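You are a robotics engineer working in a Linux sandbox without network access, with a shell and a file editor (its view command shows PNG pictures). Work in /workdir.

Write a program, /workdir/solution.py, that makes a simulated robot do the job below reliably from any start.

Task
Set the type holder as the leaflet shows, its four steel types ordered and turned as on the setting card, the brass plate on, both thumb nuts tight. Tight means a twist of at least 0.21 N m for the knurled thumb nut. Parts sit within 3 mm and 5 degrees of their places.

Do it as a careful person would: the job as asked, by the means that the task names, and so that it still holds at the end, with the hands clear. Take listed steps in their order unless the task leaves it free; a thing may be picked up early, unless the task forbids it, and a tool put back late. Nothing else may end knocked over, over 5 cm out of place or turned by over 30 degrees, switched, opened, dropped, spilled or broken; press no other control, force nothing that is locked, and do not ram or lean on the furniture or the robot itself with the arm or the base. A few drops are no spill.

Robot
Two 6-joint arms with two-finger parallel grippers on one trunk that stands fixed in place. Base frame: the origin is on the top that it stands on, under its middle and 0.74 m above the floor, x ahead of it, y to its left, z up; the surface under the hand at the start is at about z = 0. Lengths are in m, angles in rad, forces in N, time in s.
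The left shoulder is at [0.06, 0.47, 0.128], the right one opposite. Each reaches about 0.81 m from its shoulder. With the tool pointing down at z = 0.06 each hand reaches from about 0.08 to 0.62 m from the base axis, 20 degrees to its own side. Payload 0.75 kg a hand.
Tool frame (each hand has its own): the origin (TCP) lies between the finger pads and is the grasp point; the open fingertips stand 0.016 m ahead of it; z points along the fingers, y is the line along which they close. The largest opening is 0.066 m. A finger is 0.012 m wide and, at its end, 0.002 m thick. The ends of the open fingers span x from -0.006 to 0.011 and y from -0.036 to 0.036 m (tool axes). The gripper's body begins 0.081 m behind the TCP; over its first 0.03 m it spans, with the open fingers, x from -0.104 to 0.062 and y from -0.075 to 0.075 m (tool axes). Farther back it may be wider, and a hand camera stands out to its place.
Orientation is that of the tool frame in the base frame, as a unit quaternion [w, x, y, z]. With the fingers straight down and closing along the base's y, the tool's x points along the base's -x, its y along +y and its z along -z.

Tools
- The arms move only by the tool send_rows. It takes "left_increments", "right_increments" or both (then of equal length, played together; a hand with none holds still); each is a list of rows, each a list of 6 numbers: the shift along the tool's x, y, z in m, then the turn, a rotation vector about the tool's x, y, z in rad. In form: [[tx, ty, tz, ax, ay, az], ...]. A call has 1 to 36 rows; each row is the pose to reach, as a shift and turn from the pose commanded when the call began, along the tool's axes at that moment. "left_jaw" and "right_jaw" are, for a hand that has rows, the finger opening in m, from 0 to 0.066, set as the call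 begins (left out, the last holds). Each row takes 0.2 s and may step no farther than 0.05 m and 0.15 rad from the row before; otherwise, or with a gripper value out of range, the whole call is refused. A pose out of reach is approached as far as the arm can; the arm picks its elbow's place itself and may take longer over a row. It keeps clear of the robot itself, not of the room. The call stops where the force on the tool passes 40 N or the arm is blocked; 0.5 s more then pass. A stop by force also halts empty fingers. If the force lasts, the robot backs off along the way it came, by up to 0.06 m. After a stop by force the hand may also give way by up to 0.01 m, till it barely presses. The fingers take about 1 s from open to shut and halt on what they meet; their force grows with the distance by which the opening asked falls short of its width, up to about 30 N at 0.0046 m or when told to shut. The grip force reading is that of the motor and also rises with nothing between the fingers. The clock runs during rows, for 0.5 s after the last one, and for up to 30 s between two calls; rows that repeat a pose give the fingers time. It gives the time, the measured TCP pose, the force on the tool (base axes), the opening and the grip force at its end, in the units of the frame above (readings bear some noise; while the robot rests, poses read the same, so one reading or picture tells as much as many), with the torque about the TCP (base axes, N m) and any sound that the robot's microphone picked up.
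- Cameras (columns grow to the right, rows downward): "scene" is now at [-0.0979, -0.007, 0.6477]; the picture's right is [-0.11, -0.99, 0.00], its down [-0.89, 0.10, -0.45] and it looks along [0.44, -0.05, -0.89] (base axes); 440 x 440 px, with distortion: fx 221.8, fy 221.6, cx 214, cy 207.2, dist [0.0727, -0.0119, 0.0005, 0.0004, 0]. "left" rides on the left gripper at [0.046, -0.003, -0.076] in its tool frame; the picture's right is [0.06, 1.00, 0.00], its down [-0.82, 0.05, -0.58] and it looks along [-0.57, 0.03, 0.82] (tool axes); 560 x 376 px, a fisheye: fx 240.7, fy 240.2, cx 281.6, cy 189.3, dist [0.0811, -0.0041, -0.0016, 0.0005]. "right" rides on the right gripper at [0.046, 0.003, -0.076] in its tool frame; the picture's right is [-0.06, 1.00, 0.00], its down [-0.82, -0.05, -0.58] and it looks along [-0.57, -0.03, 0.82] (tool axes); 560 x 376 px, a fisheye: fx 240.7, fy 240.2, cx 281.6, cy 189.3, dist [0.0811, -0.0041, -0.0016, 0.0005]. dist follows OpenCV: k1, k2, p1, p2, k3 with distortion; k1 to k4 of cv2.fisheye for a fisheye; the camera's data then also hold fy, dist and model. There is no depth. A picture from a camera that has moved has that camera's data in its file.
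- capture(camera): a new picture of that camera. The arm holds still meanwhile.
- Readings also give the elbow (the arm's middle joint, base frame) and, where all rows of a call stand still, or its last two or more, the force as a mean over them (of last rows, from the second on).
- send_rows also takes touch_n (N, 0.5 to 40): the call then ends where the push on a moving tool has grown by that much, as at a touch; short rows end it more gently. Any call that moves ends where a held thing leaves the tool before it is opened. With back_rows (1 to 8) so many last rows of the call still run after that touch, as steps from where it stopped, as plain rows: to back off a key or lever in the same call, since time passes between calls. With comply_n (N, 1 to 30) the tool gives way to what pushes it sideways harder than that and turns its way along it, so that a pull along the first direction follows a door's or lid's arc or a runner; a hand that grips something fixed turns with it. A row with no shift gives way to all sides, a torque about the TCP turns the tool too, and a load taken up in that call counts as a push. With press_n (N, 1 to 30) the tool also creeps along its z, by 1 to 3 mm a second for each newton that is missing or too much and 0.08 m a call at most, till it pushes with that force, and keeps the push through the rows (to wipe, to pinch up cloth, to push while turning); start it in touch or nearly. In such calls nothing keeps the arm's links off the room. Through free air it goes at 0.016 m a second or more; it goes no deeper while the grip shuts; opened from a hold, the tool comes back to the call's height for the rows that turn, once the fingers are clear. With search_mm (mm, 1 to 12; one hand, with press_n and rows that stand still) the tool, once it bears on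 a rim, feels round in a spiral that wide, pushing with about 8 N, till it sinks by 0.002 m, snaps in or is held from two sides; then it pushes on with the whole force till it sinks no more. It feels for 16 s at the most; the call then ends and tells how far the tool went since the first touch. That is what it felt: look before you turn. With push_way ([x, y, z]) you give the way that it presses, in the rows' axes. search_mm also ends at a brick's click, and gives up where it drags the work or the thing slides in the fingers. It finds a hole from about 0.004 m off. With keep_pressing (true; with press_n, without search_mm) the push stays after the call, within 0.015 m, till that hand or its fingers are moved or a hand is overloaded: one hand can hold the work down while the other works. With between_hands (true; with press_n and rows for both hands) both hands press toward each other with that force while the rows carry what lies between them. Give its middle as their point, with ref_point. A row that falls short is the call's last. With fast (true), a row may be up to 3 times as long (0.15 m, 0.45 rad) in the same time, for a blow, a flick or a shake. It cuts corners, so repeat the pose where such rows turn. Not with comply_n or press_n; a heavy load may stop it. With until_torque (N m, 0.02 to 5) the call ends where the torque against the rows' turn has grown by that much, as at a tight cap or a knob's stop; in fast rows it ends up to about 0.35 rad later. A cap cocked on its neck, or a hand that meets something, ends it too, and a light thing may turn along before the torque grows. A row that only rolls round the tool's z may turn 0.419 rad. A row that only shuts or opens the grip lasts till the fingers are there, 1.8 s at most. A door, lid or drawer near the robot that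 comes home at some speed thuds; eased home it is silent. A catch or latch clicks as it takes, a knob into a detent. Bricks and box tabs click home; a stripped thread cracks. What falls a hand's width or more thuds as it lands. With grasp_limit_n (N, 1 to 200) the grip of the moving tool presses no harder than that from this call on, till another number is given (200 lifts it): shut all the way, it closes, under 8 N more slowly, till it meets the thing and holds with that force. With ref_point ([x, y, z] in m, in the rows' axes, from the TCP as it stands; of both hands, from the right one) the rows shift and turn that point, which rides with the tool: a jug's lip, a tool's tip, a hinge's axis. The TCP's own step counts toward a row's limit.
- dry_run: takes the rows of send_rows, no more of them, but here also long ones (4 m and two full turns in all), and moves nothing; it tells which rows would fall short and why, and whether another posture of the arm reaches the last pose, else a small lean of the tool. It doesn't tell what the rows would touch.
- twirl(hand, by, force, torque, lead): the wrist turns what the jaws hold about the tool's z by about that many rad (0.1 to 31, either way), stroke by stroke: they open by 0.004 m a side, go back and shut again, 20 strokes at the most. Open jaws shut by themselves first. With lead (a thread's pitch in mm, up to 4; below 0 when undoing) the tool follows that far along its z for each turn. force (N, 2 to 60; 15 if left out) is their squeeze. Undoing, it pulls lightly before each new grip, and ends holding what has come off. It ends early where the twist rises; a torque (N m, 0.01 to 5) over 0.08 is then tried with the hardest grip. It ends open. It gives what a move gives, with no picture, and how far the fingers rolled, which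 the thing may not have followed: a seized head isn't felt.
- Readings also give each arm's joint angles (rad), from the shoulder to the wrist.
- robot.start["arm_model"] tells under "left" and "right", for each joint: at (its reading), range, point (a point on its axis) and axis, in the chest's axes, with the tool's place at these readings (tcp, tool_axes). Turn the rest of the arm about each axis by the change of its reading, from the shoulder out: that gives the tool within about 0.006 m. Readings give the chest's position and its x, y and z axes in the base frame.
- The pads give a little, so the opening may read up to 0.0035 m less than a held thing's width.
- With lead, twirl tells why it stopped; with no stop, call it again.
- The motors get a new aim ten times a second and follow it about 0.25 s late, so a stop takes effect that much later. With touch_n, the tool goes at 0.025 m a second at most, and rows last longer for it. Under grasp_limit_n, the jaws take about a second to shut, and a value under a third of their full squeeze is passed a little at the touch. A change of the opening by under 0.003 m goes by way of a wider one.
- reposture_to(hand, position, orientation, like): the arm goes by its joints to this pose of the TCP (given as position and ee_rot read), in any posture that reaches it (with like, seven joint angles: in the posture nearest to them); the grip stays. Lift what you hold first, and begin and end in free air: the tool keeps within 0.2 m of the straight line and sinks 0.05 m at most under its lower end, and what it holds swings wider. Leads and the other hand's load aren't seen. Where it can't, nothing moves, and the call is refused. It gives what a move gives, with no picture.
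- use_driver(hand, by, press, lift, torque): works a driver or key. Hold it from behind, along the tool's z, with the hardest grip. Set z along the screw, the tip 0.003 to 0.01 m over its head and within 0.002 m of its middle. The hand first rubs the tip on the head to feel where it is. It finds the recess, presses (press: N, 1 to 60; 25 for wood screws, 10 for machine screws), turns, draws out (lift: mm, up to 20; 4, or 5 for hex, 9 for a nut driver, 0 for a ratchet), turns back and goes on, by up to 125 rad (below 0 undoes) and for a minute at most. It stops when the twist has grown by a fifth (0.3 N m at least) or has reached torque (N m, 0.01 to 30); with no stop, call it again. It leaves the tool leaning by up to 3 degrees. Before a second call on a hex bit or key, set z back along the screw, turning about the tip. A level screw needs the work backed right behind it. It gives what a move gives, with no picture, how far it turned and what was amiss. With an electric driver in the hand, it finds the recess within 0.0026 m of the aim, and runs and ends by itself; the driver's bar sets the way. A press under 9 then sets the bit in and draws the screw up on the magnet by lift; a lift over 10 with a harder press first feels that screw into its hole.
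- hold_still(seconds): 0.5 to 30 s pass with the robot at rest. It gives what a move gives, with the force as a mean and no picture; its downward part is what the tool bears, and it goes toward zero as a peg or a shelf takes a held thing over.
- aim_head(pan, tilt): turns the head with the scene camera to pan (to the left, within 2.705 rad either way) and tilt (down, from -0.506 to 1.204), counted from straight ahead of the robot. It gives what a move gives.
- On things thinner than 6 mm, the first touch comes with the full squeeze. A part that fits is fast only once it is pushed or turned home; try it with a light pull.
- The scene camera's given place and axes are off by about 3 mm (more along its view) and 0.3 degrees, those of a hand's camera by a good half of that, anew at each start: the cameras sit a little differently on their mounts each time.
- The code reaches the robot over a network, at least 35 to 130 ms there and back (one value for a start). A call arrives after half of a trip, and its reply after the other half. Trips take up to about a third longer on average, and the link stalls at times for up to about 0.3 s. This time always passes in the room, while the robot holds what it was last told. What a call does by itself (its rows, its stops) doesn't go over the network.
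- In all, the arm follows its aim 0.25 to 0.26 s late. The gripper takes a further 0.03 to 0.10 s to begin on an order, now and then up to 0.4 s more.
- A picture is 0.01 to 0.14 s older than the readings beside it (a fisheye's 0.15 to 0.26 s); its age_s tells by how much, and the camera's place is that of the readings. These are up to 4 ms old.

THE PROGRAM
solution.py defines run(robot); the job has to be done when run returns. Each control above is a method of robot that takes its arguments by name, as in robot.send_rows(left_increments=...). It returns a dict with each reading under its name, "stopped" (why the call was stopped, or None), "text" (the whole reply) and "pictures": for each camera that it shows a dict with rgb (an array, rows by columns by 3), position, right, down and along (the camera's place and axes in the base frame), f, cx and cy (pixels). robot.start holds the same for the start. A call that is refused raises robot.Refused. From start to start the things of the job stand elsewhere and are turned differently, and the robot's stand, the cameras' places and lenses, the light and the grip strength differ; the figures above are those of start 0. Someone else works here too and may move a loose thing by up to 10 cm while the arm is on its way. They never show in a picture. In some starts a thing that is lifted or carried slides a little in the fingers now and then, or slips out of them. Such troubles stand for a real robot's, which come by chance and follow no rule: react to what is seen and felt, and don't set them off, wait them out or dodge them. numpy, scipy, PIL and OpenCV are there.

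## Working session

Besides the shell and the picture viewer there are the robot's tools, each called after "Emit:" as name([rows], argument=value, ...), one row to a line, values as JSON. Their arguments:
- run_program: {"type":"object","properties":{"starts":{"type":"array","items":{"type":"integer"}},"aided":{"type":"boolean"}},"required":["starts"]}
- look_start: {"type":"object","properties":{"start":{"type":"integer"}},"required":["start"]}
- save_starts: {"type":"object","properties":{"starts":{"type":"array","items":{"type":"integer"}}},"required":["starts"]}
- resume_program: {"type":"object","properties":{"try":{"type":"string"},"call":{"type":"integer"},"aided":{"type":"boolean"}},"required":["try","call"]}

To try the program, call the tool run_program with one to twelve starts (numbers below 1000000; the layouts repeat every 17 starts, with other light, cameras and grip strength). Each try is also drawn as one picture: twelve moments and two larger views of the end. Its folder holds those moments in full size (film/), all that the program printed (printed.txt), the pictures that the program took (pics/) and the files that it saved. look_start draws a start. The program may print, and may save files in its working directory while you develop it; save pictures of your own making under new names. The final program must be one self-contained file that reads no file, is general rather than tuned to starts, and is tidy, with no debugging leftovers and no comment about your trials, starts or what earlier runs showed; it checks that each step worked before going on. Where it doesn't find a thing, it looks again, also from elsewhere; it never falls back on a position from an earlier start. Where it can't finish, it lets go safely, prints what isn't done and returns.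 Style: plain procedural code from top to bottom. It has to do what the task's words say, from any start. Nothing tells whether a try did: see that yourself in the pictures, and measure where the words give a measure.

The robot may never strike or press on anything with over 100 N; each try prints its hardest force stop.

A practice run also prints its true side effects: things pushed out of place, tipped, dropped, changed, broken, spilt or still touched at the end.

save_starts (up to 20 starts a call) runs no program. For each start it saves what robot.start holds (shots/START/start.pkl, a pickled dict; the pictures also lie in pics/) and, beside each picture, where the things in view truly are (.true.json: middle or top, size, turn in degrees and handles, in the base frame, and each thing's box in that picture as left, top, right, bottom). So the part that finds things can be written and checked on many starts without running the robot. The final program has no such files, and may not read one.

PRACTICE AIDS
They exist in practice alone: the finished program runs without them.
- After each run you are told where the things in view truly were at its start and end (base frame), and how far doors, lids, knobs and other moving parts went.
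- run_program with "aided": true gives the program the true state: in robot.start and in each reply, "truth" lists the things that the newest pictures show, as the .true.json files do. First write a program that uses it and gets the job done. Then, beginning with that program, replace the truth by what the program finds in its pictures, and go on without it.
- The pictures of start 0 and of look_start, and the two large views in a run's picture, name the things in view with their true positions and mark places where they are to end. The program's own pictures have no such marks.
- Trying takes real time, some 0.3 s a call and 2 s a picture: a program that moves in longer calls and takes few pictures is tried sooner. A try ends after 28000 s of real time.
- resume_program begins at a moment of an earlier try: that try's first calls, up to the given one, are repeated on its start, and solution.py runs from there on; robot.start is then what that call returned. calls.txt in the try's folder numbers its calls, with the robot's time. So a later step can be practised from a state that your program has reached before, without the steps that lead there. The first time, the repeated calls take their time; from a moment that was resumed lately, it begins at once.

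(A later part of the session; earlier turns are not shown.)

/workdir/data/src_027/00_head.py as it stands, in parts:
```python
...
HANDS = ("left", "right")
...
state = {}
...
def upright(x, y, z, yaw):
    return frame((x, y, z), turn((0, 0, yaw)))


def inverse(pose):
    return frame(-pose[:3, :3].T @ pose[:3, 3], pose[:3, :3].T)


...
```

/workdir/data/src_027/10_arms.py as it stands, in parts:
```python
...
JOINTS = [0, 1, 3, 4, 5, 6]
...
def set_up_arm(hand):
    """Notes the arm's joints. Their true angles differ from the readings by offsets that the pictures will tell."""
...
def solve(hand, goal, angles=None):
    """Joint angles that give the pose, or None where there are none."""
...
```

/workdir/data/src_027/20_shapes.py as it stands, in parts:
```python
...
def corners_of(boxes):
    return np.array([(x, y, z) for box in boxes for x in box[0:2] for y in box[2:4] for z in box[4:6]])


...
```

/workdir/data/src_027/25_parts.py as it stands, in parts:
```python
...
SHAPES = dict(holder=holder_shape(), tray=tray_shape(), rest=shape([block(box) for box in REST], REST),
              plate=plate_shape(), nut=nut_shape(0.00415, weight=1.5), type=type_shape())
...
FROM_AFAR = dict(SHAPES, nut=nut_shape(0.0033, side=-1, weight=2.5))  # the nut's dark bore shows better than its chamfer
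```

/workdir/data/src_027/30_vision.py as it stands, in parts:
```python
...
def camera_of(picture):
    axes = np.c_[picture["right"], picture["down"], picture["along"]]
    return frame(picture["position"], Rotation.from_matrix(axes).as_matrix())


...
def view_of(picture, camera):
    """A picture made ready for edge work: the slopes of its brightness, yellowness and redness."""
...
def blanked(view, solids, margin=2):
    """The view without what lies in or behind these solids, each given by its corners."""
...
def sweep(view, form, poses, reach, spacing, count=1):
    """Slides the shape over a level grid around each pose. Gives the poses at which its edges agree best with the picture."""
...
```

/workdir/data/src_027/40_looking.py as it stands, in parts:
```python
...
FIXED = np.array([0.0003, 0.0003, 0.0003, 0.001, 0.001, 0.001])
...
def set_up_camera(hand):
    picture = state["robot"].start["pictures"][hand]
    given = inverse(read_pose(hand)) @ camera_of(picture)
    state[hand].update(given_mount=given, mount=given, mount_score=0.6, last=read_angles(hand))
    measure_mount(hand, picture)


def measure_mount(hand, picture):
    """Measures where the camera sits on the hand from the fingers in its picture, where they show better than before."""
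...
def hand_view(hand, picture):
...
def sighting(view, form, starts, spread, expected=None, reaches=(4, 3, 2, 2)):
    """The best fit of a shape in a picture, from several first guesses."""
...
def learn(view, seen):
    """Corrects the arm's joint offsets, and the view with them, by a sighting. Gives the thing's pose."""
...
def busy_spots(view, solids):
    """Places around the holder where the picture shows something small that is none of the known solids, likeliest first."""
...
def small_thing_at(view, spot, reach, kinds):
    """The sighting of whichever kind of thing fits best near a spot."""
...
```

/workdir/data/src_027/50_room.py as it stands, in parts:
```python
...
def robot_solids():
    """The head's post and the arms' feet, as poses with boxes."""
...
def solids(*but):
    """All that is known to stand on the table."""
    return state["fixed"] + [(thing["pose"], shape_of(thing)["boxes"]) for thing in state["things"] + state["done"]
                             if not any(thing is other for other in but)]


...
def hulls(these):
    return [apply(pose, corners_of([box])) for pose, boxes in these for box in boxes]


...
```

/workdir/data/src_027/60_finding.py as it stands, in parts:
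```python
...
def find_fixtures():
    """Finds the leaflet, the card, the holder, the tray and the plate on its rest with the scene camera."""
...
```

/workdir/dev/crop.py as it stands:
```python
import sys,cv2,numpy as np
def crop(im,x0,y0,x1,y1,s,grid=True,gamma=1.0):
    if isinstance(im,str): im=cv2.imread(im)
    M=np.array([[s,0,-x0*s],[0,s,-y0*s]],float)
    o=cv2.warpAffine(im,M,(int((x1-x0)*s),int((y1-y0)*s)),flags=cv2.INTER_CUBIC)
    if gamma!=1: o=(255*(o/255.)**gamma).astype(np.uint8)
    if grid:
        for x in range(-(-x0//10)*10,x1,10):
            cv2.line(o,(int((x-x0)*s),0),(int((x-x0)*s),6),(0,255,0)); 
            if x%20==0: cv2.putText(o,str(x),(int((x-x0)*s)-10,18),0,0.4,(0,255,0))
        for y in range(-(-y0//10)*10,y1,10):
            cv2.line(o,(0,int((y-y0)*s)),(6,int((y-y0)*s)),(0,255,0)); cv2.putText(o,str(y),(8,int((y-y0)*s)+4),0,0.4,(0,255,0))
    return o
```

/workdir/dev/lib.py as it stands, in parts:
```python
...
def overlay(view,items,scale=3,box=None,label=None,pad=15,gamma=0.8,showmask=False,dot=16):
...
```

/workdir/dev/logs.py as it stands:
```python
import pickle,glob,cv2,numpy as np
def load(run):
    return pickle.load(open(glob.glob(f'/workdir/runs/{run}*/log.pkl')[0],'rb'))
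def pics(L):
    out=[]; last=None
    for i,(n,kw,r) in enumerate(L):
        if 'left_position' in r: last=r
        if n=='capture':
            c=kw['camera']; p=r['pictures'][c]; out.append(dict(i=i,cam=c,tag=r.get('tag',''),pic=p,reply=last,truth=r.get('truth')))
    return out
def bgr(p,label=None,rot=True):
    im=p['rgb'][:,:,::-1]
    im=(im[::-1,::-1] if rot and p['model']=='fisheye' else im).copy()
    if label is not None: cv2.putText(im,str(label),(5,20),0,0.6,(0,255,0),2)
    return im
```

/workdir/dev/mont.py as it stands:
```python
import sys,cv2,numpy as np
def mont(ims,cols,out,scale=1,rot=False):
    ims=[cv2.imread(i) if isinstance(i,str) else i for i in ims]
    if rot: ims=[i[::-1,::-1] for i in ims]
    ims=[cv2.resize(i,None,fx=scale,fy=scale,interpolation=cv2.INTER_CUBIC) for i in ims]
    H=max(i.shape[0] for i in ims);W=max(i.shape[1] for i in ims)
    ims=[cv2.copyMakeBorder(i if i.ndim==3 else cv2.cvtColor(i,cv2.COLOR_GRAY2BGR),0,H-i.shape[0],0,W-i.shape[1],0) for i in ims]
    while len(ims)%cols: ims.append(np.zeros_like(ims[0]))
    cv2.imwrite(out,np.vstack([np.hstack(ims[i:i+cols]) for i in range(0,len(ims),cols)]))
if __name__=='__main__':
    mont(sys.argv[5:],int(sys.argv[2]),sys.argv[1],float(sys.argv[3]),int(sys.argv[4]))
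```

Emit:
run_program(starts=[123,124])

```text
start 123: the program ran to its end; ended at 1255 s after 948 calls; force stops 0; side effects: none; picture: runs/028_start123/film.png
truly, at the start (base frame, m): steel type middle [0.375, 0.341, 0.021], turned -168.0 degrees; steel type middle [0.408, 0.425, 0.021], turned 59.0 degrees; steel type middle [0.219, 0.036, 0.021], turned 43.0 degrees; steel type middle [0.143, 0.196, 0.021], turned 68.0 degrees; brass retaining plate middle [0.263, -0.19, 0.017], turned -90.0 degrees; knurled thumb nut middle [0.385, -0.082, 0.008], turned 67.0 degrees; knurled thumb nut middle [0.339, -0.22, 0.008], turned 41.0 degrees; type holder leaflet middle [0.573, -0.188, 0.133], turned -96.0 degrees; setting card middle [0.571, 0.345, 0.089], turned -77.0 degrees
truly, at the end (base frame, m): steel type middle [0.298, 0.031, 0.045], turned -90.0 degrees; steel type middle [0.298, 0.057, 0.045], turned -90.0 degrees; steel type middle [0.298, 0.083, 0.045], turned -90.0 degrees; steel type middle [0.298, 0.109, 0.045], turned -90.0 degrees; brass retaining plate middle [0.297, 0.069, 0.053], turned -90.0 degrees; knurled thumb nut middle [0.298, -0.015, 0.064], turned 45.0 degrees; knurled thumb nut middle [0.298, 0.155, 0.064], turned 71.0 degrees; setting card middle [0.571, 0.345, 0.089], turned -77.0 degrees
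Trouble: the K has slipped out of the fingers.
Trouble: the K has slipped out of the fingers.
Trouble: the K has slipped out of the fingers.
Trouble: the left arm was stopped on its way (stopped in row 3 (left hand): the held thing left the tool; the commanded pose is now the measured one).
Trouble: the 3 was not found.
Done.

start 124: the program ran to its end; ended at 954 s after 659 calls; force stops 0; side effects: none; picture: runs/028_start124/film.png
truly, at the start (base frame, m): steel type middle [0.224, -0.028, 0.021], turned 68.0 degrees; steel type middle [0.191, -0.11, 0.021], turned 168.0 degrees; steel type middle [0.228, -0.091, 0.021], turned -114.0 degrees; steel type middle [0.219, 0.087, 0.021], turned -123.0 degrees; brass retaining plate middle [0.063, -0.29, 0.017], turned -90.0 degrees; knurled thumb nut middle [-0.059, -0.275, 0.008], turned 164.0 degrees; knurled thumb nut middle [0.162, -0.368, 0.008], turned 128.0 degrees; type holder leaflet middle [0.387, -0.341, 0.133], turned -97.0 degrees; setting card middle [0.351, 0.145, 0.089], turned -82.0 degrees
truly, at the end (base frame, m): steel type middle [0.098, -0.069, 0.045], turned -90.0 degrees; steel type middle [0.098, -0.043, 0.045], turned -90.0 degrees; steel type middle [0.098, -0.017, 0.045], turned -90.0 degrees; steel type middle [0.098, 0.009, 0.045], turned -90.0 degrees; brass retaining plate middle [0.098, -0.029, 0.053], turned -90.0 degrees; knurled thumb nut middle [0.098, -0.115, 0.064], turned 155.0 degrees; knurled thumb nut middle [0.098, 0.055, 0.064], turned 132.0 degrees; type holder leaflet middle [0.387, -0.341, 0.133], turned -97.0 degrees; setting card middle [0.351, 0.145, 0.089], turned -82.0 degrees
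Trouble: the right arm was stopped on its way (stopped in row 3 (right hand): the held thing left the tool; the commanded pose is now the measured one).
Done.
```

View /workdir/runs/028_start123/film.png

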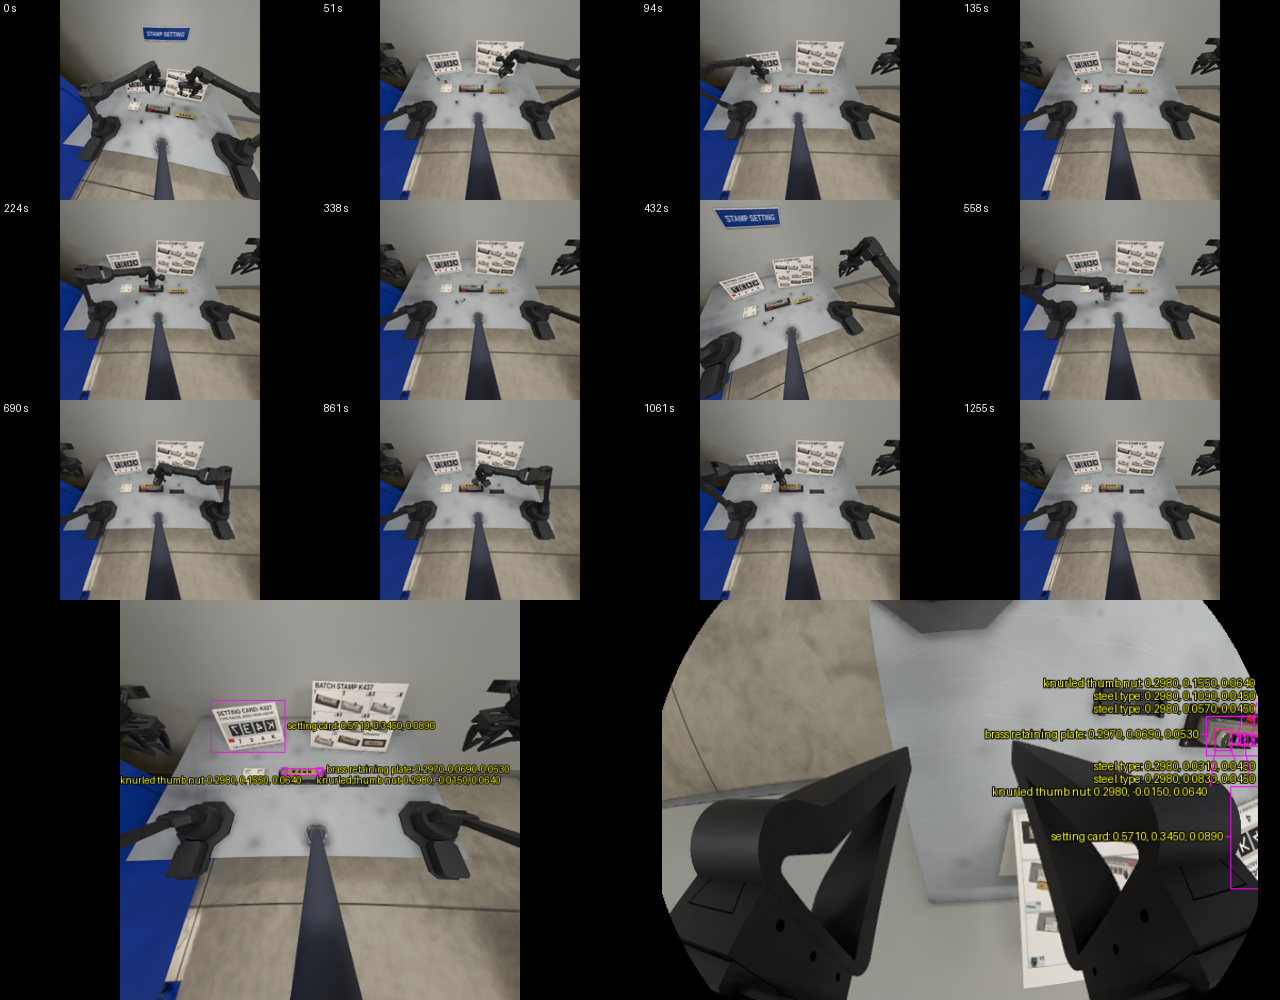

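```bash
cd /workdir; ls runs/028_start123 runs/028_start123/pics | head -30; head -c 1500 runs/028_start123/calls.txt; cat dev/calls.py dev/pics.py; cat dev/lib.py | head -80
```

```text
runs/028_start123:
calls.txt
film
film.png
pics
printed.txt
solution.py

runs/028_start123/pics:
000_left.json
000_left.png
000_right.json
000_right.png
000_scene.json
000_scene.png
008_scene.json
008_scene.png
012_right.json
012_right.png
018_left.json
018_left.png
023_left.json
023_left.png
027_left.json
027_left.png
032_left.json
032_left.png
036_left.json
036_left.png
043_right.json
1 0.2 s dry_run
2 3.4 s send_rows
3 3.5 s dry_run
4 6.5 s send_rows
5 7.7 s aim_head
6 8.7 s hold_still
7 8.8 s capture
8 10.1 s dry_run
9 14.4 s send_rows
10 14.5 s capture
11 14.8 s dry_run
12 19.2 s send_rows
13 19.3 s dry_run
14 23.4 s send_rows
15 23.5 s capture
16 25.0 s dry_run
17 28.4 s send_rows
18 29.5 s send_rows
19 29.6 s capture
20 29.9 s dry_run
21 31.2 s send_rows
22 32.4 s send_rows
23 32.5 s capture
24 32.7 s dry_run
25 35.4 s send_rows
26 36.6 s send_rows
27 36.6 s capture
28 36.9 s dry_run
29 38.7 s send_rows
30 39.9 s send_rows
31 39.9 s capture
32 40.2 s dry_run
33 44.0 s send_rows
34 44.1 s dry_run
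35 47.5 s send_rows
36 48.6 s send_rows
37 48.7 s capture
38 49.0 s dry_run
39 50.6 s send_rows
40 51.8 s send_rows
41 51.8 s capture
42 52.2 s dry_run
43 55.4 s send_rows
44 55.5 s dry_run
45 55.6 s dry_run
46 55.6 s dry_run
47 55.7 s dry_run
48 55.8 s dry_run
49 55.9 s dry_run
50 56.0 s dry_run
51 56.0 s dry_run
52 56.1 s dry_run
53 56.2 s dry_run
54 56.4 s dry_run
55 56.5 s dry_run
56 59.8 s send_rows
57 61.4 s send_rows
58 61.5 s capture
59 62.7 s send_rows
60 63.8 s send_rows
61 64.8 s send_rows
62 65.8 s send_rows
63 65.8 s capture
64 67.1 s send_rows
65 69.4 s send_rows
66 70.6 s send_rows
67 72.2 s send_rows
68 72.2 s dry_run
69 73.2 s send_rows
70 77.0 s send_rows
71 77.0 s capture
72 78.3 s dry_run
73 80.5 s send_rows
74 81.6 s send_rows
75 81.7 s capture
76 82.2 s dry_run
77 82.2 s dry_run
78 82.3 s dry_run
79 82.4 s dry_run
80 82.5 s dry_run
81 82.import pickle,sys,glob,numpy as np
L=pickle.load(open(glob.glob('/workdir/runs/%s*'%sys.argv[1])[0]+'/log.pkl','rb'))
for i in range(int(sys.argv[2]),min(len(L),int(sys.argv[3])+1)):
    n,kw,r=L[i]
    if r is None: print(i,n,'REFUSED'); continue
    h='left' if 'left_increments' in kw else 'right' if 'right_increments' in kw else None
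    if n=='send_rows':
        print(i,h[0],len(kw[h+'_increments']),'t%.0f'%r['time_s'],np.round(np.array(r[h+'_position'])*1e3).astype(int).tolist(),'q',np.round(np.array(r[h+'_joint angles'])[[0,1,3,4,5,6]],2).tolist(),'el',np.round(np.array(r[h+'_elbow'])*1e3).astype(int).tolist() if len(sys.argv)>4 else '','F',np.round(r[h+'_wrist_force']).astype(int).tolist(),'w%.1f'%(r[h+'_grip_width']*1e3),(r['stopped'] or '')[8:75],[l[:140] for l in r['text'].split('\n') if 'short' in l or 'heard' in l] or '')
    elif n!='dry_run': print(i,n,kw)
import pickle,sys,glob,numpy as np,cv2
sys.path.insert(0,'/workdir/dev')
from mont import mont
L=pickle.load(open(glob.glob('/workdir/runs/%s*'%sys.argv[1])[0]+'/log.pkl','rb'))
ims=[]
for i in map(int,sys.argv[2:]):
    n,kw,r=L[i]; c=kw.get('camera','scene'); im=r['pictures'][c]['rgb'][:,:,::-1]
    im=(255*(im/255.)**0.7).astype(np.uint8)
    im=im.copy() if c=='scene' else im[::-1,::-1].copy()
    cv2.putText(im,str(i),(5,18),0,0.6,(0,0,255),2); ims.append(im)
mont(ims,2 if len(ims)<5 else 3,'/workdir/v/a.png')
import sys,os,json,time; sys.path.insert(0,'/workdir/dev')
for f in sorted(os.listdir('/workdir/src')):
    if f<os.environ.get('UPTO','9'): exec(compile(open('/workdir/src/'+f).read(),f,'exec'))
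from logs import *
from mont import mont
from crop import crop
cv2.setNumThreads(1)
np.set_printoptions(precision=4,suppress=True,linewidth=180)
def overlay(view,items,scale=3,box=None,label=None,pad=15,gamma=0.8,showmask=False,dot=16):
    im=view['rgb'][:,:,::-1].copy()
    if showmask: im[view['mask']==0]=im[view['mask']==0]//2+np.array([60,0,0],np.uint8)
    outs=[outline(view,m,p) for m,p in items]
    outs=[[a[view['mask'][nearest(view,o[1])]>0] for a in o] for o in outs]
    if box is None:
        allp=np.vstack([o[1] for o in outs]+[np.zeros((0,2))])
        if not len(allp): allp=np.array([[280,188.]])
        box=(int(allp[:,0].min()-pad),int(allp[:,1].min()-pad),int(allp[:,0].max()+pad),int(allp[:,1].max()+pad))
    elif isinstance(box,str): box=(0,0,im.shape[1],im.shape[0])
    elif np.isscalar(box):
        c=outs[0][1].mean(0) if len(outs[0][1]) else np.array([280,188]); c=c.astype(int); box=(c[0]-box,c[1]-box,c[0]+box,c[1]+box)
    o=crop(im,*box,scale,grid=False,gamma=gamma)
    for e,px,n in outs:
        for ee,q in zip(e,px):
            c={0:(0,255,255),1:(0,255,0),-1:(255,120,0)}[int(ee[12])]
            if dot: cv2.circle(o,(int((q[0]-box[0])*scale*16),int((q[1]-box[1])*scale*16)),dot,c,-1,cv2.LINE_AA,4)
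    if view['model']=='fisheye': o=o[::-1,::-1].copy()
    if label is not None: cv2.putText(o,str(label),(3,14),0,0.5,(0,0,255),2)
    return o
def truth_of(s):
    T={}
    for c in ('scene','left','right'):
        for t in json.load(open(f'/workdir/shots/{s%17}/pics/000_{c}.true.json'))['things']: T.setdefault((t['name'],tuple(t['centre'])),t)
    T=list(T.values()); g=lambda n:[t for t in T if n in t['name']]
    P=lambda t,z=0:upright(*t['centre'][:2],z,np.radians(t['yaw']+90))
    p=g('plate')[0]['centre']
    return dict(types=[P(t) for t in g('steel')],lying=[t['centre'][2]<.015 for t in g('steel')],nuts=[P(t) for t in g('nut')],plate=P(g('plate')[0],.014),card=P(g('card')[0]),leaflet=P(g('leaflet')[0]),
                holder=upright(round((p[0]+.037)*20)/20,round((p[1]+.26+.03)*20)/20-.03,0,0))
def param_fit(make,d,items,free,reaches,sig=0.003):
    # items: [view, pose, expected, doubt]
    d=dict(d); d0=dict(d)
    for reach in reaches:
        m=make(d); E=m['edges']; m2=dict(m,edges=np.c_[E,np.arange(len(E))])
        ms=[make(dict(d,**{k:d[k]+1e-7}))['edges'] for k in free]; D=np.array([(e[:,:3]-E[:,:3])/1e-7 if len(e)==len(E) else 0*E[:,:3] for e in ms]); n=len(free); blocks=[]
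        for v,pose,exp,doubt in items:
            e,px,nr=outline(v,m2,pose); k=v['mask'][nearest(v,px)]>0; e,px,nr=e[k],px[k],nr[k]
            o,pw=match(v,e,px,nr,reach)
            push=np.array([((project(v,e[:,:3]+1e-5*a,pose)-px)*nr).sum(1) for a in np.eye(3)]).T/1e-5
            Pi=np.linalg.inv(doubt)
            blocks.append((-o,np.c_[push,np.cross(e[:,:3],push)],(D[:,e[:,15].astype(int)]*push).sum(2).T,pw*e[:,14],Pi@step_between(exp,pose),Pi,e[:,14].sum()))
        sd=np.zeros(n); sp=np.zeros((len(items),6))
        for sc in (.6,.4,.3,.3):
            A=np.eye(n)/sig**2; bb=np.array([d[k]-d0[k] for k in free])/sig**2; st=[]
            for i,(r,jp,jd,w,pull,Pi,_) in enumerate(blocks):
                w=w/(1+((r+jp@sp[i]+jd@sd)/(sc*reach))**2)**2
                Hp=(jp.T*w)@jp+Pi; Hx=(jp.T*w)@jd; gp=(jp.T*w)@r+pull; Hi=np.linalg.inv(Hp)
                A+=(jd.T*w)@jd-Hx.T@Hi@Hx; bb+=(jd.T*w)@r-Hx.T@Hi@gp; st.append((Hi,Hx,gp))
            sd=-np.linalg.solve(A,bb); sp=np.array([-Hi@(gp+Hx@sd) for Hi,Hx,gp in st])
        for k,s in zip(free,sd): d[k]+=s
        for it,s in zip(items,sp): it[1]=nudged(it[1],s)
    print('score',round(np.mean([(w*np.exp(-(r+jp@s+jd@sd)**2)).sum()/t for (r,jp,jd,w,_,_,t),s in zip(blocks,sp)]),3),{k:round(float(v)*1000,2) for k,v in d.items() if k in free})
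    return d
def spread(*s): return np.diag(np.array(s,float)**2)
if 'note' not in globals():
    note=lambda *a:print(*a) if os.environ.get('NOTE') else 0
    def mm(step): return np.r_[step[:3]*1e3,np.degrees(step[3:])]
```

```bash
cd /workdir; ls runs/028_start123/pics/*.png | xargs -n1 basename | tr '\n' ' ' | head -c 1500; echo; cat dev/mont.py; sed -n 56,330p runs/028_start123/calls.txt | grep -v dry_run | awk '{printf "%s:%s:%s ", $1,$2,substr($4,1,3)}'
```

```text
000_left.png 000_right.png 000_scene.png 008_scene.png 012_right.png 018_left.png 023_left.png 027_left.png 032_left.png 036_left.png 043_right.png 048_right.png 067_left.png 072_left.png 082_scene.png 086_left.png 1003_left.png 102_left.png 108_left.png 118_scene.png 122_left.png 139_left.png 143_left.png 158_scene.png 162_left.png 178_left.png 182_left.png 186_left.png 193_left.png 197_left.png 204_left.png 207_left.png 225_left.png 230_left.png 236_left.png 242_left.png 246_left.png 253_left.png 256_left.png 275_left.png 280_left.png 283_left.png 291_scene.png 295_left.png 301_right.png 306_left.png 312_right.png 316_right.png 320_right.png 325_right.png 328_right.png 333_left.png 336_left.png 342_right.png 347_left.png 353_right.png 356_right.png 361_left.png 365_left.png 370_right.png 375_left.png 380_right.png 384_right.png 389_left.png 393_left.png 396_left.png 400_left.png 403_left.png 406_left.png 411_scene.png 415_left.png 422_right.png 429_scene.png 432_left.png 435_left.png 440_scene.png 444_left.png 448_left.png 452_left.png 456_left.png 464_right.png 468_right.png 471_right.png 477_left.png 481_left.png 501_left.png 506_left.png 511_left.png 519_left.png 529_left.png 548_left.png 552_left.png 555_left.png 560_left.png 564_left.png 569_left.png 572_left.png 590_left.png 595_left.png 598_left.png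 604_left.png 608_left.png 614_left.png 618_left.png 636_right.png 641_right.png 644_right.png 649_right.png 653_right.png 659_right.png 662_right.png 678_right.png 682_ri
import sys,cv2,numpy as np
def mont(ims,cols,out,scale=1,rot=False):
    ims=[cv2.imread(i) if isinstance(i,str) else i for i in ims]
    if rot: ims=[i[::-1,::-1] for i in ims]
    ims=[cv2.resize(i,None,fx=scale,fy=scale,interpolation=cv2.INTER_CUBIC) for i in ims]
    H=max(i.shape[0] for i in ims);W=max(i.shape[1] for i in ims)
    ims=[cv2.copyMakeBorder(i if i.ndim==3 else cv2.cvtColor(i,cv2.COLOR_GRAY2BGR),0,H-i.shape[0],0,W-i.shape[1],0) for i in ims]
    while len(ims)%cols: ims.append(np.zeros_like(ims[0]))
    cv2.imwrite(out,np.vstack([np.hstack(ims[i:i+cols]) for i in range(0,len(ims),cols)]))
if __name__=='__main__':
    mont(sys.argv[5:],int(sys.argv[2]),sys.argv[1],float(sys.argv[3]),int(sys.argv[4]))
56:59.8:sen 57:61.4:sen 58:61.5:cap 59:62.7:sen 60:63.8:sen 61:64.8:sen 62:65.8:sen 63:65.8:cap 64:67.1:sen 65:69.4:sen 66:70.6:sen 67:72.2:sen 69:73.2:sen 70:77.0:sen 71:77.0:cap 73:80.5:sen 74:81.6:sen 75:81.7:cap 88:85.1:sen 89:86.6:sen 90:86.7:cap 91:87.7:sen 92:88.9:sen 93:89.9:sen 94:90.9:sen 95:90.9:cap 96:92.2:sen 97:94.5:sen 98:95.6:sen 99:97.2:sen 101:98.2:sen 102:100.8:sen 103:100.9:cap 105:104.3:sen 106:105.4:sen 107:105.5:cap 120:112.6:sen 121:114.2:sen 122:114.3:cap 123:115.3:sen 124:116.5:sen 125:117.4:sen 126:117.5:cap 127:118.5:sen 128:119.5:sen 129:120.5:sen 130:121.8:sen 131:124.0:sen 132:125.2:sen 133:126.8:sen 135:127.8:sen 136:133.6:sen 137:135.2:sen 138:135.2:cap 140:138.8:sen 141:140.0:sen 142:140.0:cap 155:146.4:sen 156:148.0:sen 157:148.0:cap 158:149.2:sen 159:150.4:sen 160:151.4:sen 161:151.4:cap 162:152.9:sen 163:154.8:sen 164:154.9:cap 166:156.2:sen 167:162.0:sen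 168:166.8:sen 169:168.2:sen 170:168.2:cap 171:169.5:sen 172:170.4:sen 173:171.4:sen 174:171.5:cap 175:172.5:sen 176:173.5:sen 177:174.5:sen 178:176.5:sen 179:178.4:sen 180:178.5:cap 181:180.6:sen 182:182.6:sen 183:182.6:cap 196:185.3:sen 197:191.1:sen 198:194.4:sen 199:196.0:sen 200:196.1:cap 201:197.1:sen 202:198.2:sen 203:199.2:sen 204:200.2:sen 205:200.2:cap 206:201.2:sen 207:202.2:sen 208:203.4:sen 209:205.4:sen 210:205.4:cap 212:206.8:sen 213:212.4:sen 214:213.6:sen 215:213.6:cap 216:214.9:sen 217:215.9:sen 218:216.8:sen 219:216.9:cap 220:217.9:sen 221:218.9:sen 222:219.9:sen 223:221.8:sen 224:223.9:sen 225:223.9:cap 226:226.4:sen 227:228.4:sen 228:228.5:cap 231:230.2:sen 232:234.6:sen 244:238.9:sen 245:240.5:sen 246:240.5:cap 247:241.5:sen 248:242.7:sen 249:243.7:sen 250:244.7:sen 251:244.7:cap 252:246.1:sen 253:248.1:sen 254:248.1:cap 256:249.5:sen 257:250.6:sen 258:251.8:sen 260:255.6:sen 261:255.7:cap 263:260.2:sen 264:261.4:sen 265:261.4:cap 267:265.5:sen 269:269.7:sen 270:269.8:cap 272:275.1:sen 274:278.6:sen 275:278.6:cap 277:283.3:sen 279:287.9:sen 280:288.0:cap 282:290.7:sen 283:291.8:sen 284:291.9:cap 286:295.1:sen 287:296.3:sen 288:296.4:cap 290:302.0:sen 291:303.1:sen 292:303.2:cap 294:306.6:sen 295:306.7:cap 297:311.3:sen 299:315.2:sen 300:315.2:cap 302:319.0:sen 303:319.0:cap 305:323.4:sen 307:326.8:sen 308:326.9:cap 310:331.3:sen 312:334.1:sen 313:334.2:cap 315:338.0:sen 317:341.9:sen 318:341.9:cap 320:345.5:sen 321:345.6:cap 323:350.0:sen 325:353.3:sen 326:353.3:cap 328:357.0:sen 329:357.1:cap 
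```

```bash
cd /workdir; P=runs/028_start123/pics; python3 dev/mont.py v/a.png 3 0.8 1 $P/067_left.png $P/072_left.png $P/086_left.png $P/102_left.png $P/108_left.png $P/122_left.png $P/139_left.png $P/143_left.png $P/162_left.png $P/178_left.png $P/182_left.png $P/186_left.png
```

```text
(no output)
```

View /workdir/v/a.png

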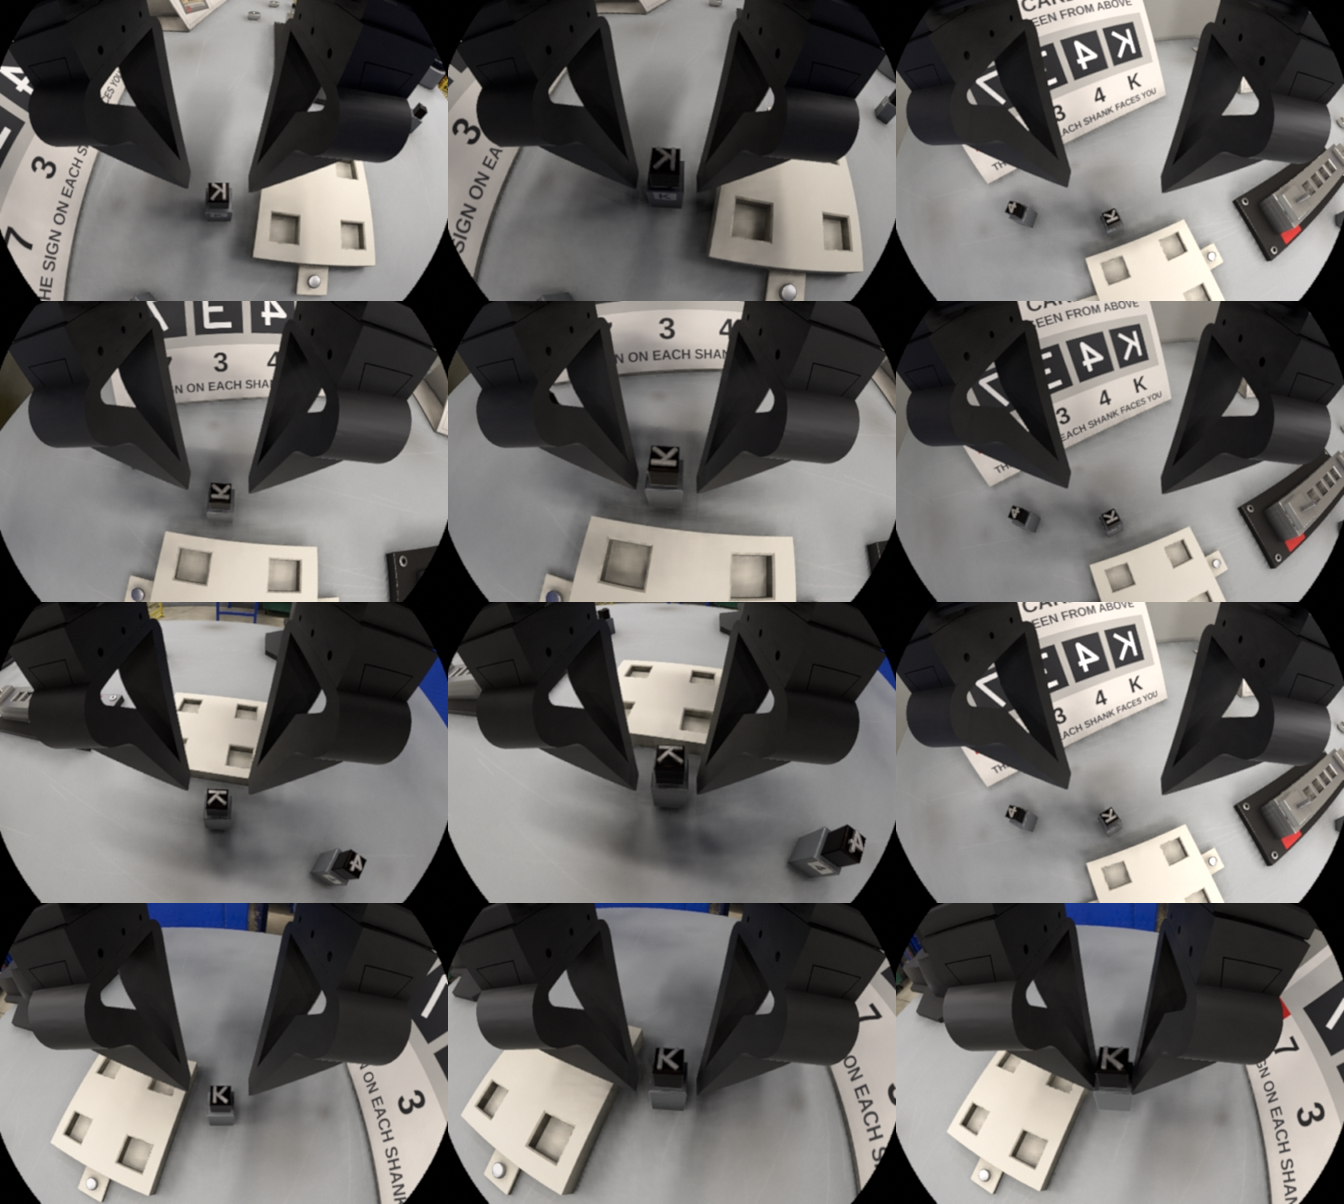

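```bash
cd /workdir; P=runs/028_start123/pics; python3 - <<'E'
import sys,cv2,numpy as np
sys.path.insert(0,'dev')
from mont import mont
P='runs/028_start123/pics/'
ims=[]
for n in ('158_scene','291_scene','411_scene','440_scene'):
    im=cv2.imread(P+n+'.png')[120:300,80:360]; im=cv2.resize(im,None,fx=2.4,fy=2.4,interpolation=cv2.INTER_CUBIC); cv2.putText(im,n,(5,18),0,0.6,(0,0,255),2); ims.append(im)
mont(ims,2,'v/a.png')
ims=[]
for n in ('283_left','295_left','301_right','306_left','415_left','422_right','432_left','435_left','444_left','448_left','452_left','456_left'):
    im=cv2.imread(P+n+'.png')[::-1,::-1].copy(); cv2.putText(im,n,(5,18),0,0.6,(0,0,255),2); ims.append(im)
mont(ims,3,'v/b.png',0.8)
E
```

```text
(no output)
```

View /workdir/v/a.png

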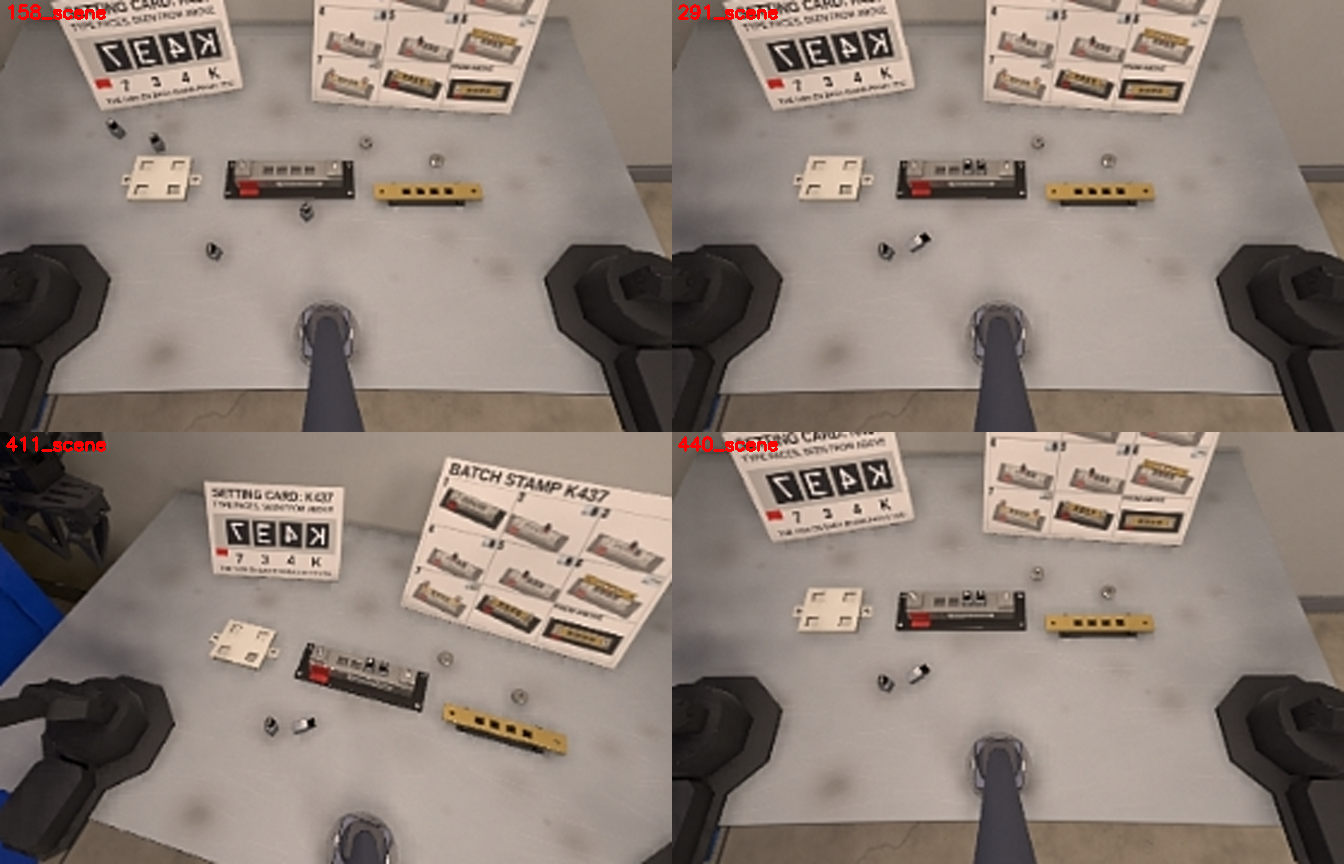

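View /workdir/v/b.png

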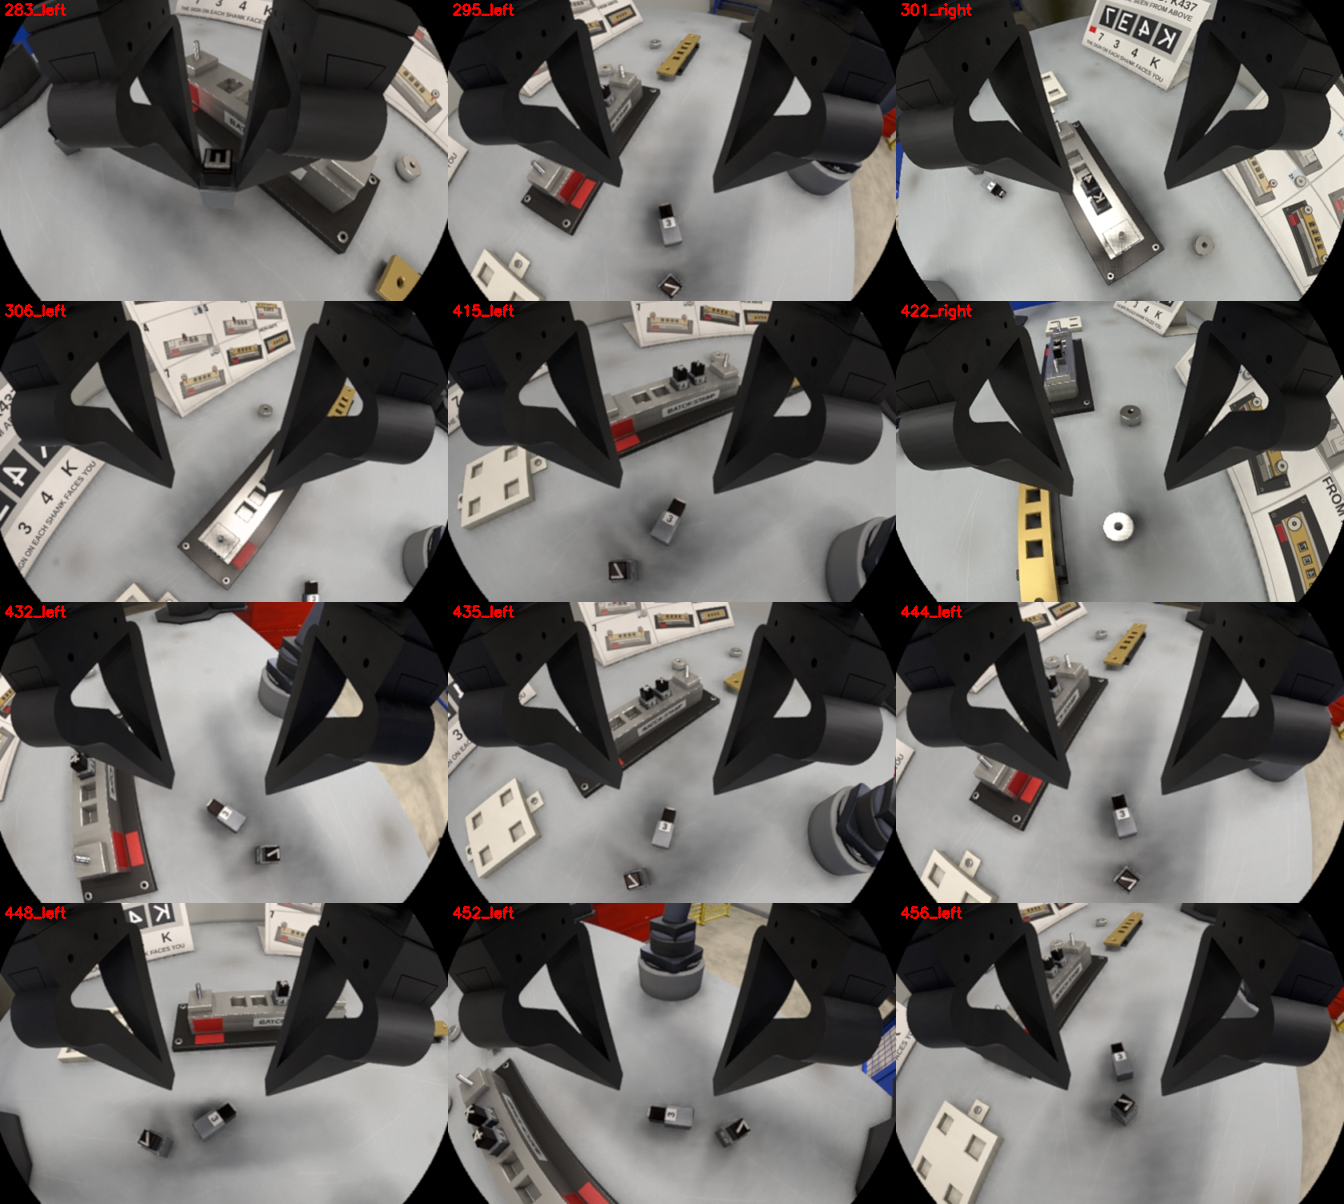

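```bash
cd /workdir; cat runs/028_start123/pics/295_left.json | head -c 900; echo; cat dev/play.py; cat dev/logs.py; ls dev data
```

```text
{"position": [0.1513, 0.188, 0.2015], "right": [0.938, 0.3444, -0.0398], "down": [0.3049, -0.7649, 0.5674], "along": [0.1649, -0.5444, -0.8225], "f": 240.7, "cx": 281.6, "cy": 189.3, "fy": 240.2, "dist": [0.0811, -0.0041, -0.0016, 0.0005], "model": "fisheye", "age_s": 0.169}
"""Replays a try's log through that try's own solution.py (or the present sources), keeping every sighting."""
import sys,os,glob,pickle,io
sys.path.insert(0,'/workdir/dev')
_lib=open('/workdir/dev/lib.py').read()
class End(BaseException): pass
class Player:
    class Refused(Exception): pass
    def __init__(s,log,upto): s.L=log; s.start=log[0][2]; s.i=0; s.upto=upto; s.log=[log[0]]; s.f=io.StringIO()
    def __getattr__(s,n):
        def g(**kw):
            if s.i>=s.upto or s.i+1>=len(s.L): raise End('end')
            if s.L[s.i+1][0]!=n: raise End('mismatch at %d: %s vs %s'%(s.i+1,n,s.L[s.i+1][0]))
            s.i+=1; s.log.append(s.L[s.i])
            if s.L[s.i][2] is None: raise s.Refused()
            return s.L[s.i][2]
        return g
    def dump(s): pass
def play(run,upto=10**9,fresh=False,patch=''):
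    d=glob.glob(f'/workdir/runs/{run}*')[0]; G=globals()
    exec(_lib.replace("if f<os.environ.get('UPTO','9')","if False"). replace("cv2.setNumThreads(1)","import cv2,numpy as np; cv2.setNumThreads(1)"),G)
    exec(compile(open('/workdir/solution.py' if fresh else d+'/solution.py').read(),'solution','exec'),G)
    exec(patch,G)
    G['L']=L=pickle.load(open(d+'/log.pkl','rb')); P=G['P']=Player(L,upto); G['Rec']=lambda r:r; G['S']=S=[]
    f0=G['fit']
    def fit(view,form,pose,expected,doubt,*a,**k):
        r=f0(view,form,pose,expected,doubt,*a,**k)
        name=[n for n,s in SHAPES.items() if s is form]
        S.append(dict(i=P.i,view={k:v for k,v in view.items() if k in('rgb','mask','camera','model','dist','f','fy','cx','cy','hand')},form=form,name=name[0] if name else '?',start=pose,expected=expected,pose=r[0],score=r[1])); return r
    G['fit']=fit
    try: G['run'](P)
    except End as e: print(e)
def show(calls,out='/workdir/v/a.png',cols=4,scale=3,box=60,best=True,names=None,**kw):
    ims=[]
    for i in calls:
        ss=[s for s in S if s['i']==i and (names is None or s['name'] in names)]
        if best: ss=[max([s for s in ss if s['name']==n],key=lambda s:s['score']) for n in dict.fromkeys(s['name'] for s in ss)]
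        ims+=[overlay(s['view'],[(s['form'],s['pose'])],scale,box,'%d %s %.2f'%(i,s['name'],s['score']),**kw) for s in ss]
    mont(ims,cols,out)
import pickle,glob,cv2,numpy as np
def load(run):
    return pickle.load(open(glob.glob(f'/workdir/runs/{run}*/log.pkl')[0],'rb'))
def pics(L):
    out=[]; last=None
    for i,(n,kw,r) in enumerate(L):
        if 'left_position' in r: last=r
        if n=='capture':
            c=kw['camera']; p=r['pictures'][c]; out.append(dict(i=i,cam=c,tag=r.get('tag',''),pic=p,reply=last,truth=r.get('truth')))
    return out
def bgr(p,label=None,rot=True):
    im=p['rgb'][:,:,::-1]
    im=(im[::-1,::-1] if rot and p['model']=='fisheye' else im).copy()
    if label is not None: cv2.putText(im,str(label),(5,20),0,0.6,(0,255,0),2)
    return im
data:
body.pkl
drop0.pkl
drop1.pkl
drop2.pkl
drop3.pkl
drop4.pkl
drop5.pkl
dropplate0.pkl
dropplate1.pkl
dropplate10.pkl
dropplate3.pkl
dropplate4.pkl
dropplate5.pkl
dropplate8.pkl
nuts_low.pkl
over107.pkl
src_017
src_018
src_019
src_023
src_027
state122.pkl
state42.pkl

dev:
an1.py
arm0.py
base.py
calls.py
cam0.py
crop.py
ed.py
edge0.py
ex1.py
ex2.py
ex3.py
ex4.py
ex5.py
ex6.py
fing.py
g.sh
g0.py
h1.py
h2.py
k1.py
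k2.py
k3.py
lib.py
lib0.py
logs.py
mod0.py
mont.py
moved.py
n.sh
p1.py
param.py
pics.py
play.py
plot.py
rec.py
replay.py
slips.py
sum.py
t1.py
t2.py
tools.py
x_body.py
x_depth.py
x_drop.py
x_dropplate.py
x_flip.py
x_force.py
```

```bash
cd /workdir; cat > dev/png.py <<'E'
"""Views from the saved pictures of a try (no log needed)."""
exec(open('/workdir/dev/lib.py').read())
import pickle,glob
class _R: pass
def begin(start):
    r=_R(); r.start=pickle.load(open('/workdir/shots/%d/start.pkl'%(start%17),'rb'))
    state.clear(); state.update(robot=r,reply=dict(r.start),fixed=[],things=[],done=[],unfound=0)
    for h in HANDS: set_up_arm(h); set_up_camera(h)
    state['fixed']=robot_solids()
def picture(run,name):
    p=json.load(open('/workdir/runs/%s/pics/%s.json'%(run,name))); p['rgb']=cv2.imread('/workdir/runs/%s/pics/%s.png'%(run,name))[:,:,::-1].copy(); return p
def hview(run,name,jaw=0.05):
    hand=name.split('_')[1]; p=picture(run,name); tool=camera_of(p)@inverse(state[hand]['given_mount']); q=solve(hand,tool)
    a=np.zeros(7); a[JOINTS]=q; state['reply'][hand+'_joint angles']=a; state['reply'][hand+'_grip_width']=jaw
    return hand_view(hand,p)
def calib(run,name):
    hand=name.split('_')[1]; holder=state['holder']; doubt=state[hand]['doubt']
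    state['reply'][hand+'_grip_width']=0.05; state[hand]['mount_score']=0.3; measure_mount(hand,picture(run,name)); view=hview(run,name)
    guesses = [holder @ upright(0, 0, z, yaw) for yaw in np.arange(-0.1, 0.11, 0.05) for z in (-0.008, 0, 0.008)]
    seen = sighting(view, SHAPES["holder"], sweep(view, SHAPES["holder"], guesses, 0.036, 0.003, 4), FIXED, holder, (12, 8, 6, 4, 3, 2, 2))
    learn(view, seen); state[hand]["doubt"] = doubt; learn(view, sighting(view, SHAPES["holder"], [holder], FIXED, holder)); return seen['score']
def fixtures(run):
    global scene_view
    names=sorted((os.path.basename(f)[:-4] for f in glob.glob('/workdir/runs/%s/pics/*.png'%run)),key=lambda n:int(n.split('_')[0]))
    first=[n for n in names if 'scene' in n and not n.startswith('000')][0]
    scene_view=lambda *a:sview(run,first)
    find_fixtures()
    for h in HANDS: print(h,calib(run,[n for n in names if h in n and not n.startswith('000')][0]))
    return names
def sview(run,name):
    p=picture(run,name)
    arms = [corners_of([(-0.15, 0.12, y - 0.06, y + 0.06, 0, 0.45)]) for y in (state[hand]["point"][0][1] for hand in HANDS)]
    return blanked(view_of(p, camera_of(p)), arms)
E
cat > /tmp/a.py <<'E'
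exec(open('/workdir/dev/png.py').read())
run='028_start123'; begin(123); fixtures(run)
v=sview(run,'291_scene'); sp=busy_spots(v,hulls(solids())); clear=blanked(v,hulls(solids()),0)
for s in sp[:8]:
    seen=small_thing_at(clear,s,0.024,("type","fallen","nut")); print(seen['kind'],seen['score'],seen['pose'][:3,3])
ims=[]
for n in ('295_left','415_left','432_left','435_left','444_left','448_left','452_left','456_left'):
    v=hview(run,n); spot=np.array([0.162,0.145,0])
    for k in ('fallen','nut','tipped'):
        s=small_thing_at(v,spot,0.022,(k,)); print(n,k,round(s['score'],2),s['pose'][:3,3]*1e3)
        if k!='nut': ims.append(overlay(v,[(FROM_AFAR[k],s['pose'])],3,50,'%s %s %.2f'%(n,k,s['score']),dot=12))
mont(ims,4,'/workdir/v/a.png')
E
python3 /tmp/a.py
```

```text
left 0.7468613236760456
right 0.7987804940869675
fallen 0.7012741929395534 [ 0.1657  0.1359 -0.    ]
type 0.7870474188126739 [0.1453 0.1894 0.    ]
fallen 0.6419707651973688 [ 0.3832 -0.0933  0.    ]
type 0.5929574409398302 [ 0.3349 -0.2196  0.    ]
fallen 0.24471660495202813 [0.4679 0.3633 0.    ]
fallen 0.6202307118372077 [ 0.0443 -0.013   0.    ]
fallen 0.15449699285636717 [ 0.1158 -0.306  -0.    ]
fallen 0.18897633917540282 [0.4201 0.3097 0.    ]
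295_left fallen 0.73 [165.0246 138.1756  -1.5186]
295_left nut 0.33 [168.0397 128.8244  -0.1174]
295_left tipped 0.4 [165.877  144.7902  -0.0685]
415_left fallen 0.46 [167.0166 140.2205   0.1374]
415_left nut 0.29 [173.7646 132.7282  -0.75  ]
415_left tipped 0.57 [173.7188 131.0416  -1.3267]
432_left fallen 0.46 [163.259  136.5343  -3.2248]
432_left nut 0.36 [167.6537 129.2852   2.3759]
432_left tipped 0.52 [159.6968 144.6869   0.4204]
435_left fallen 0.54 [165.4058 139.3249  -0.3662]
435_left nut 0.31 [172.922  132.2939  -1.0804]
435_left tipped 0.49 [160.87   146.4546  -0.4121]
444_left fallen 0.68 [165.238  137.7371  -3.2567]
444_left nut 0.29 [173.8232 131.7969  -1.8706]
444_left tipped 0.46 [172.4457 136.3288   1.407 ]
448_left fallen 0.46 [169.5726 139.869   -8.93  ]
448_left nut 0.35 [172.8277 132.8059   0.6293]
448_left tipped 0.35 [171.1932 133.6166  -6.2512]
452_left fallen 0.68 [164.5098 138.3261  -3.1284]
452_left nut 0.34 [173.8907 134.2727  -3.6247]
452_left tipped 0.46 [159.4201 144.6851  -3.1573]
456_left fallen 0.49 [164.0294 135.4069  -3.4196]
456_left nut 0.34 [149.7739 156.8039   4.2255]
456_left tipped 0.37 [172.8106 138.7764   1.028 ]
```

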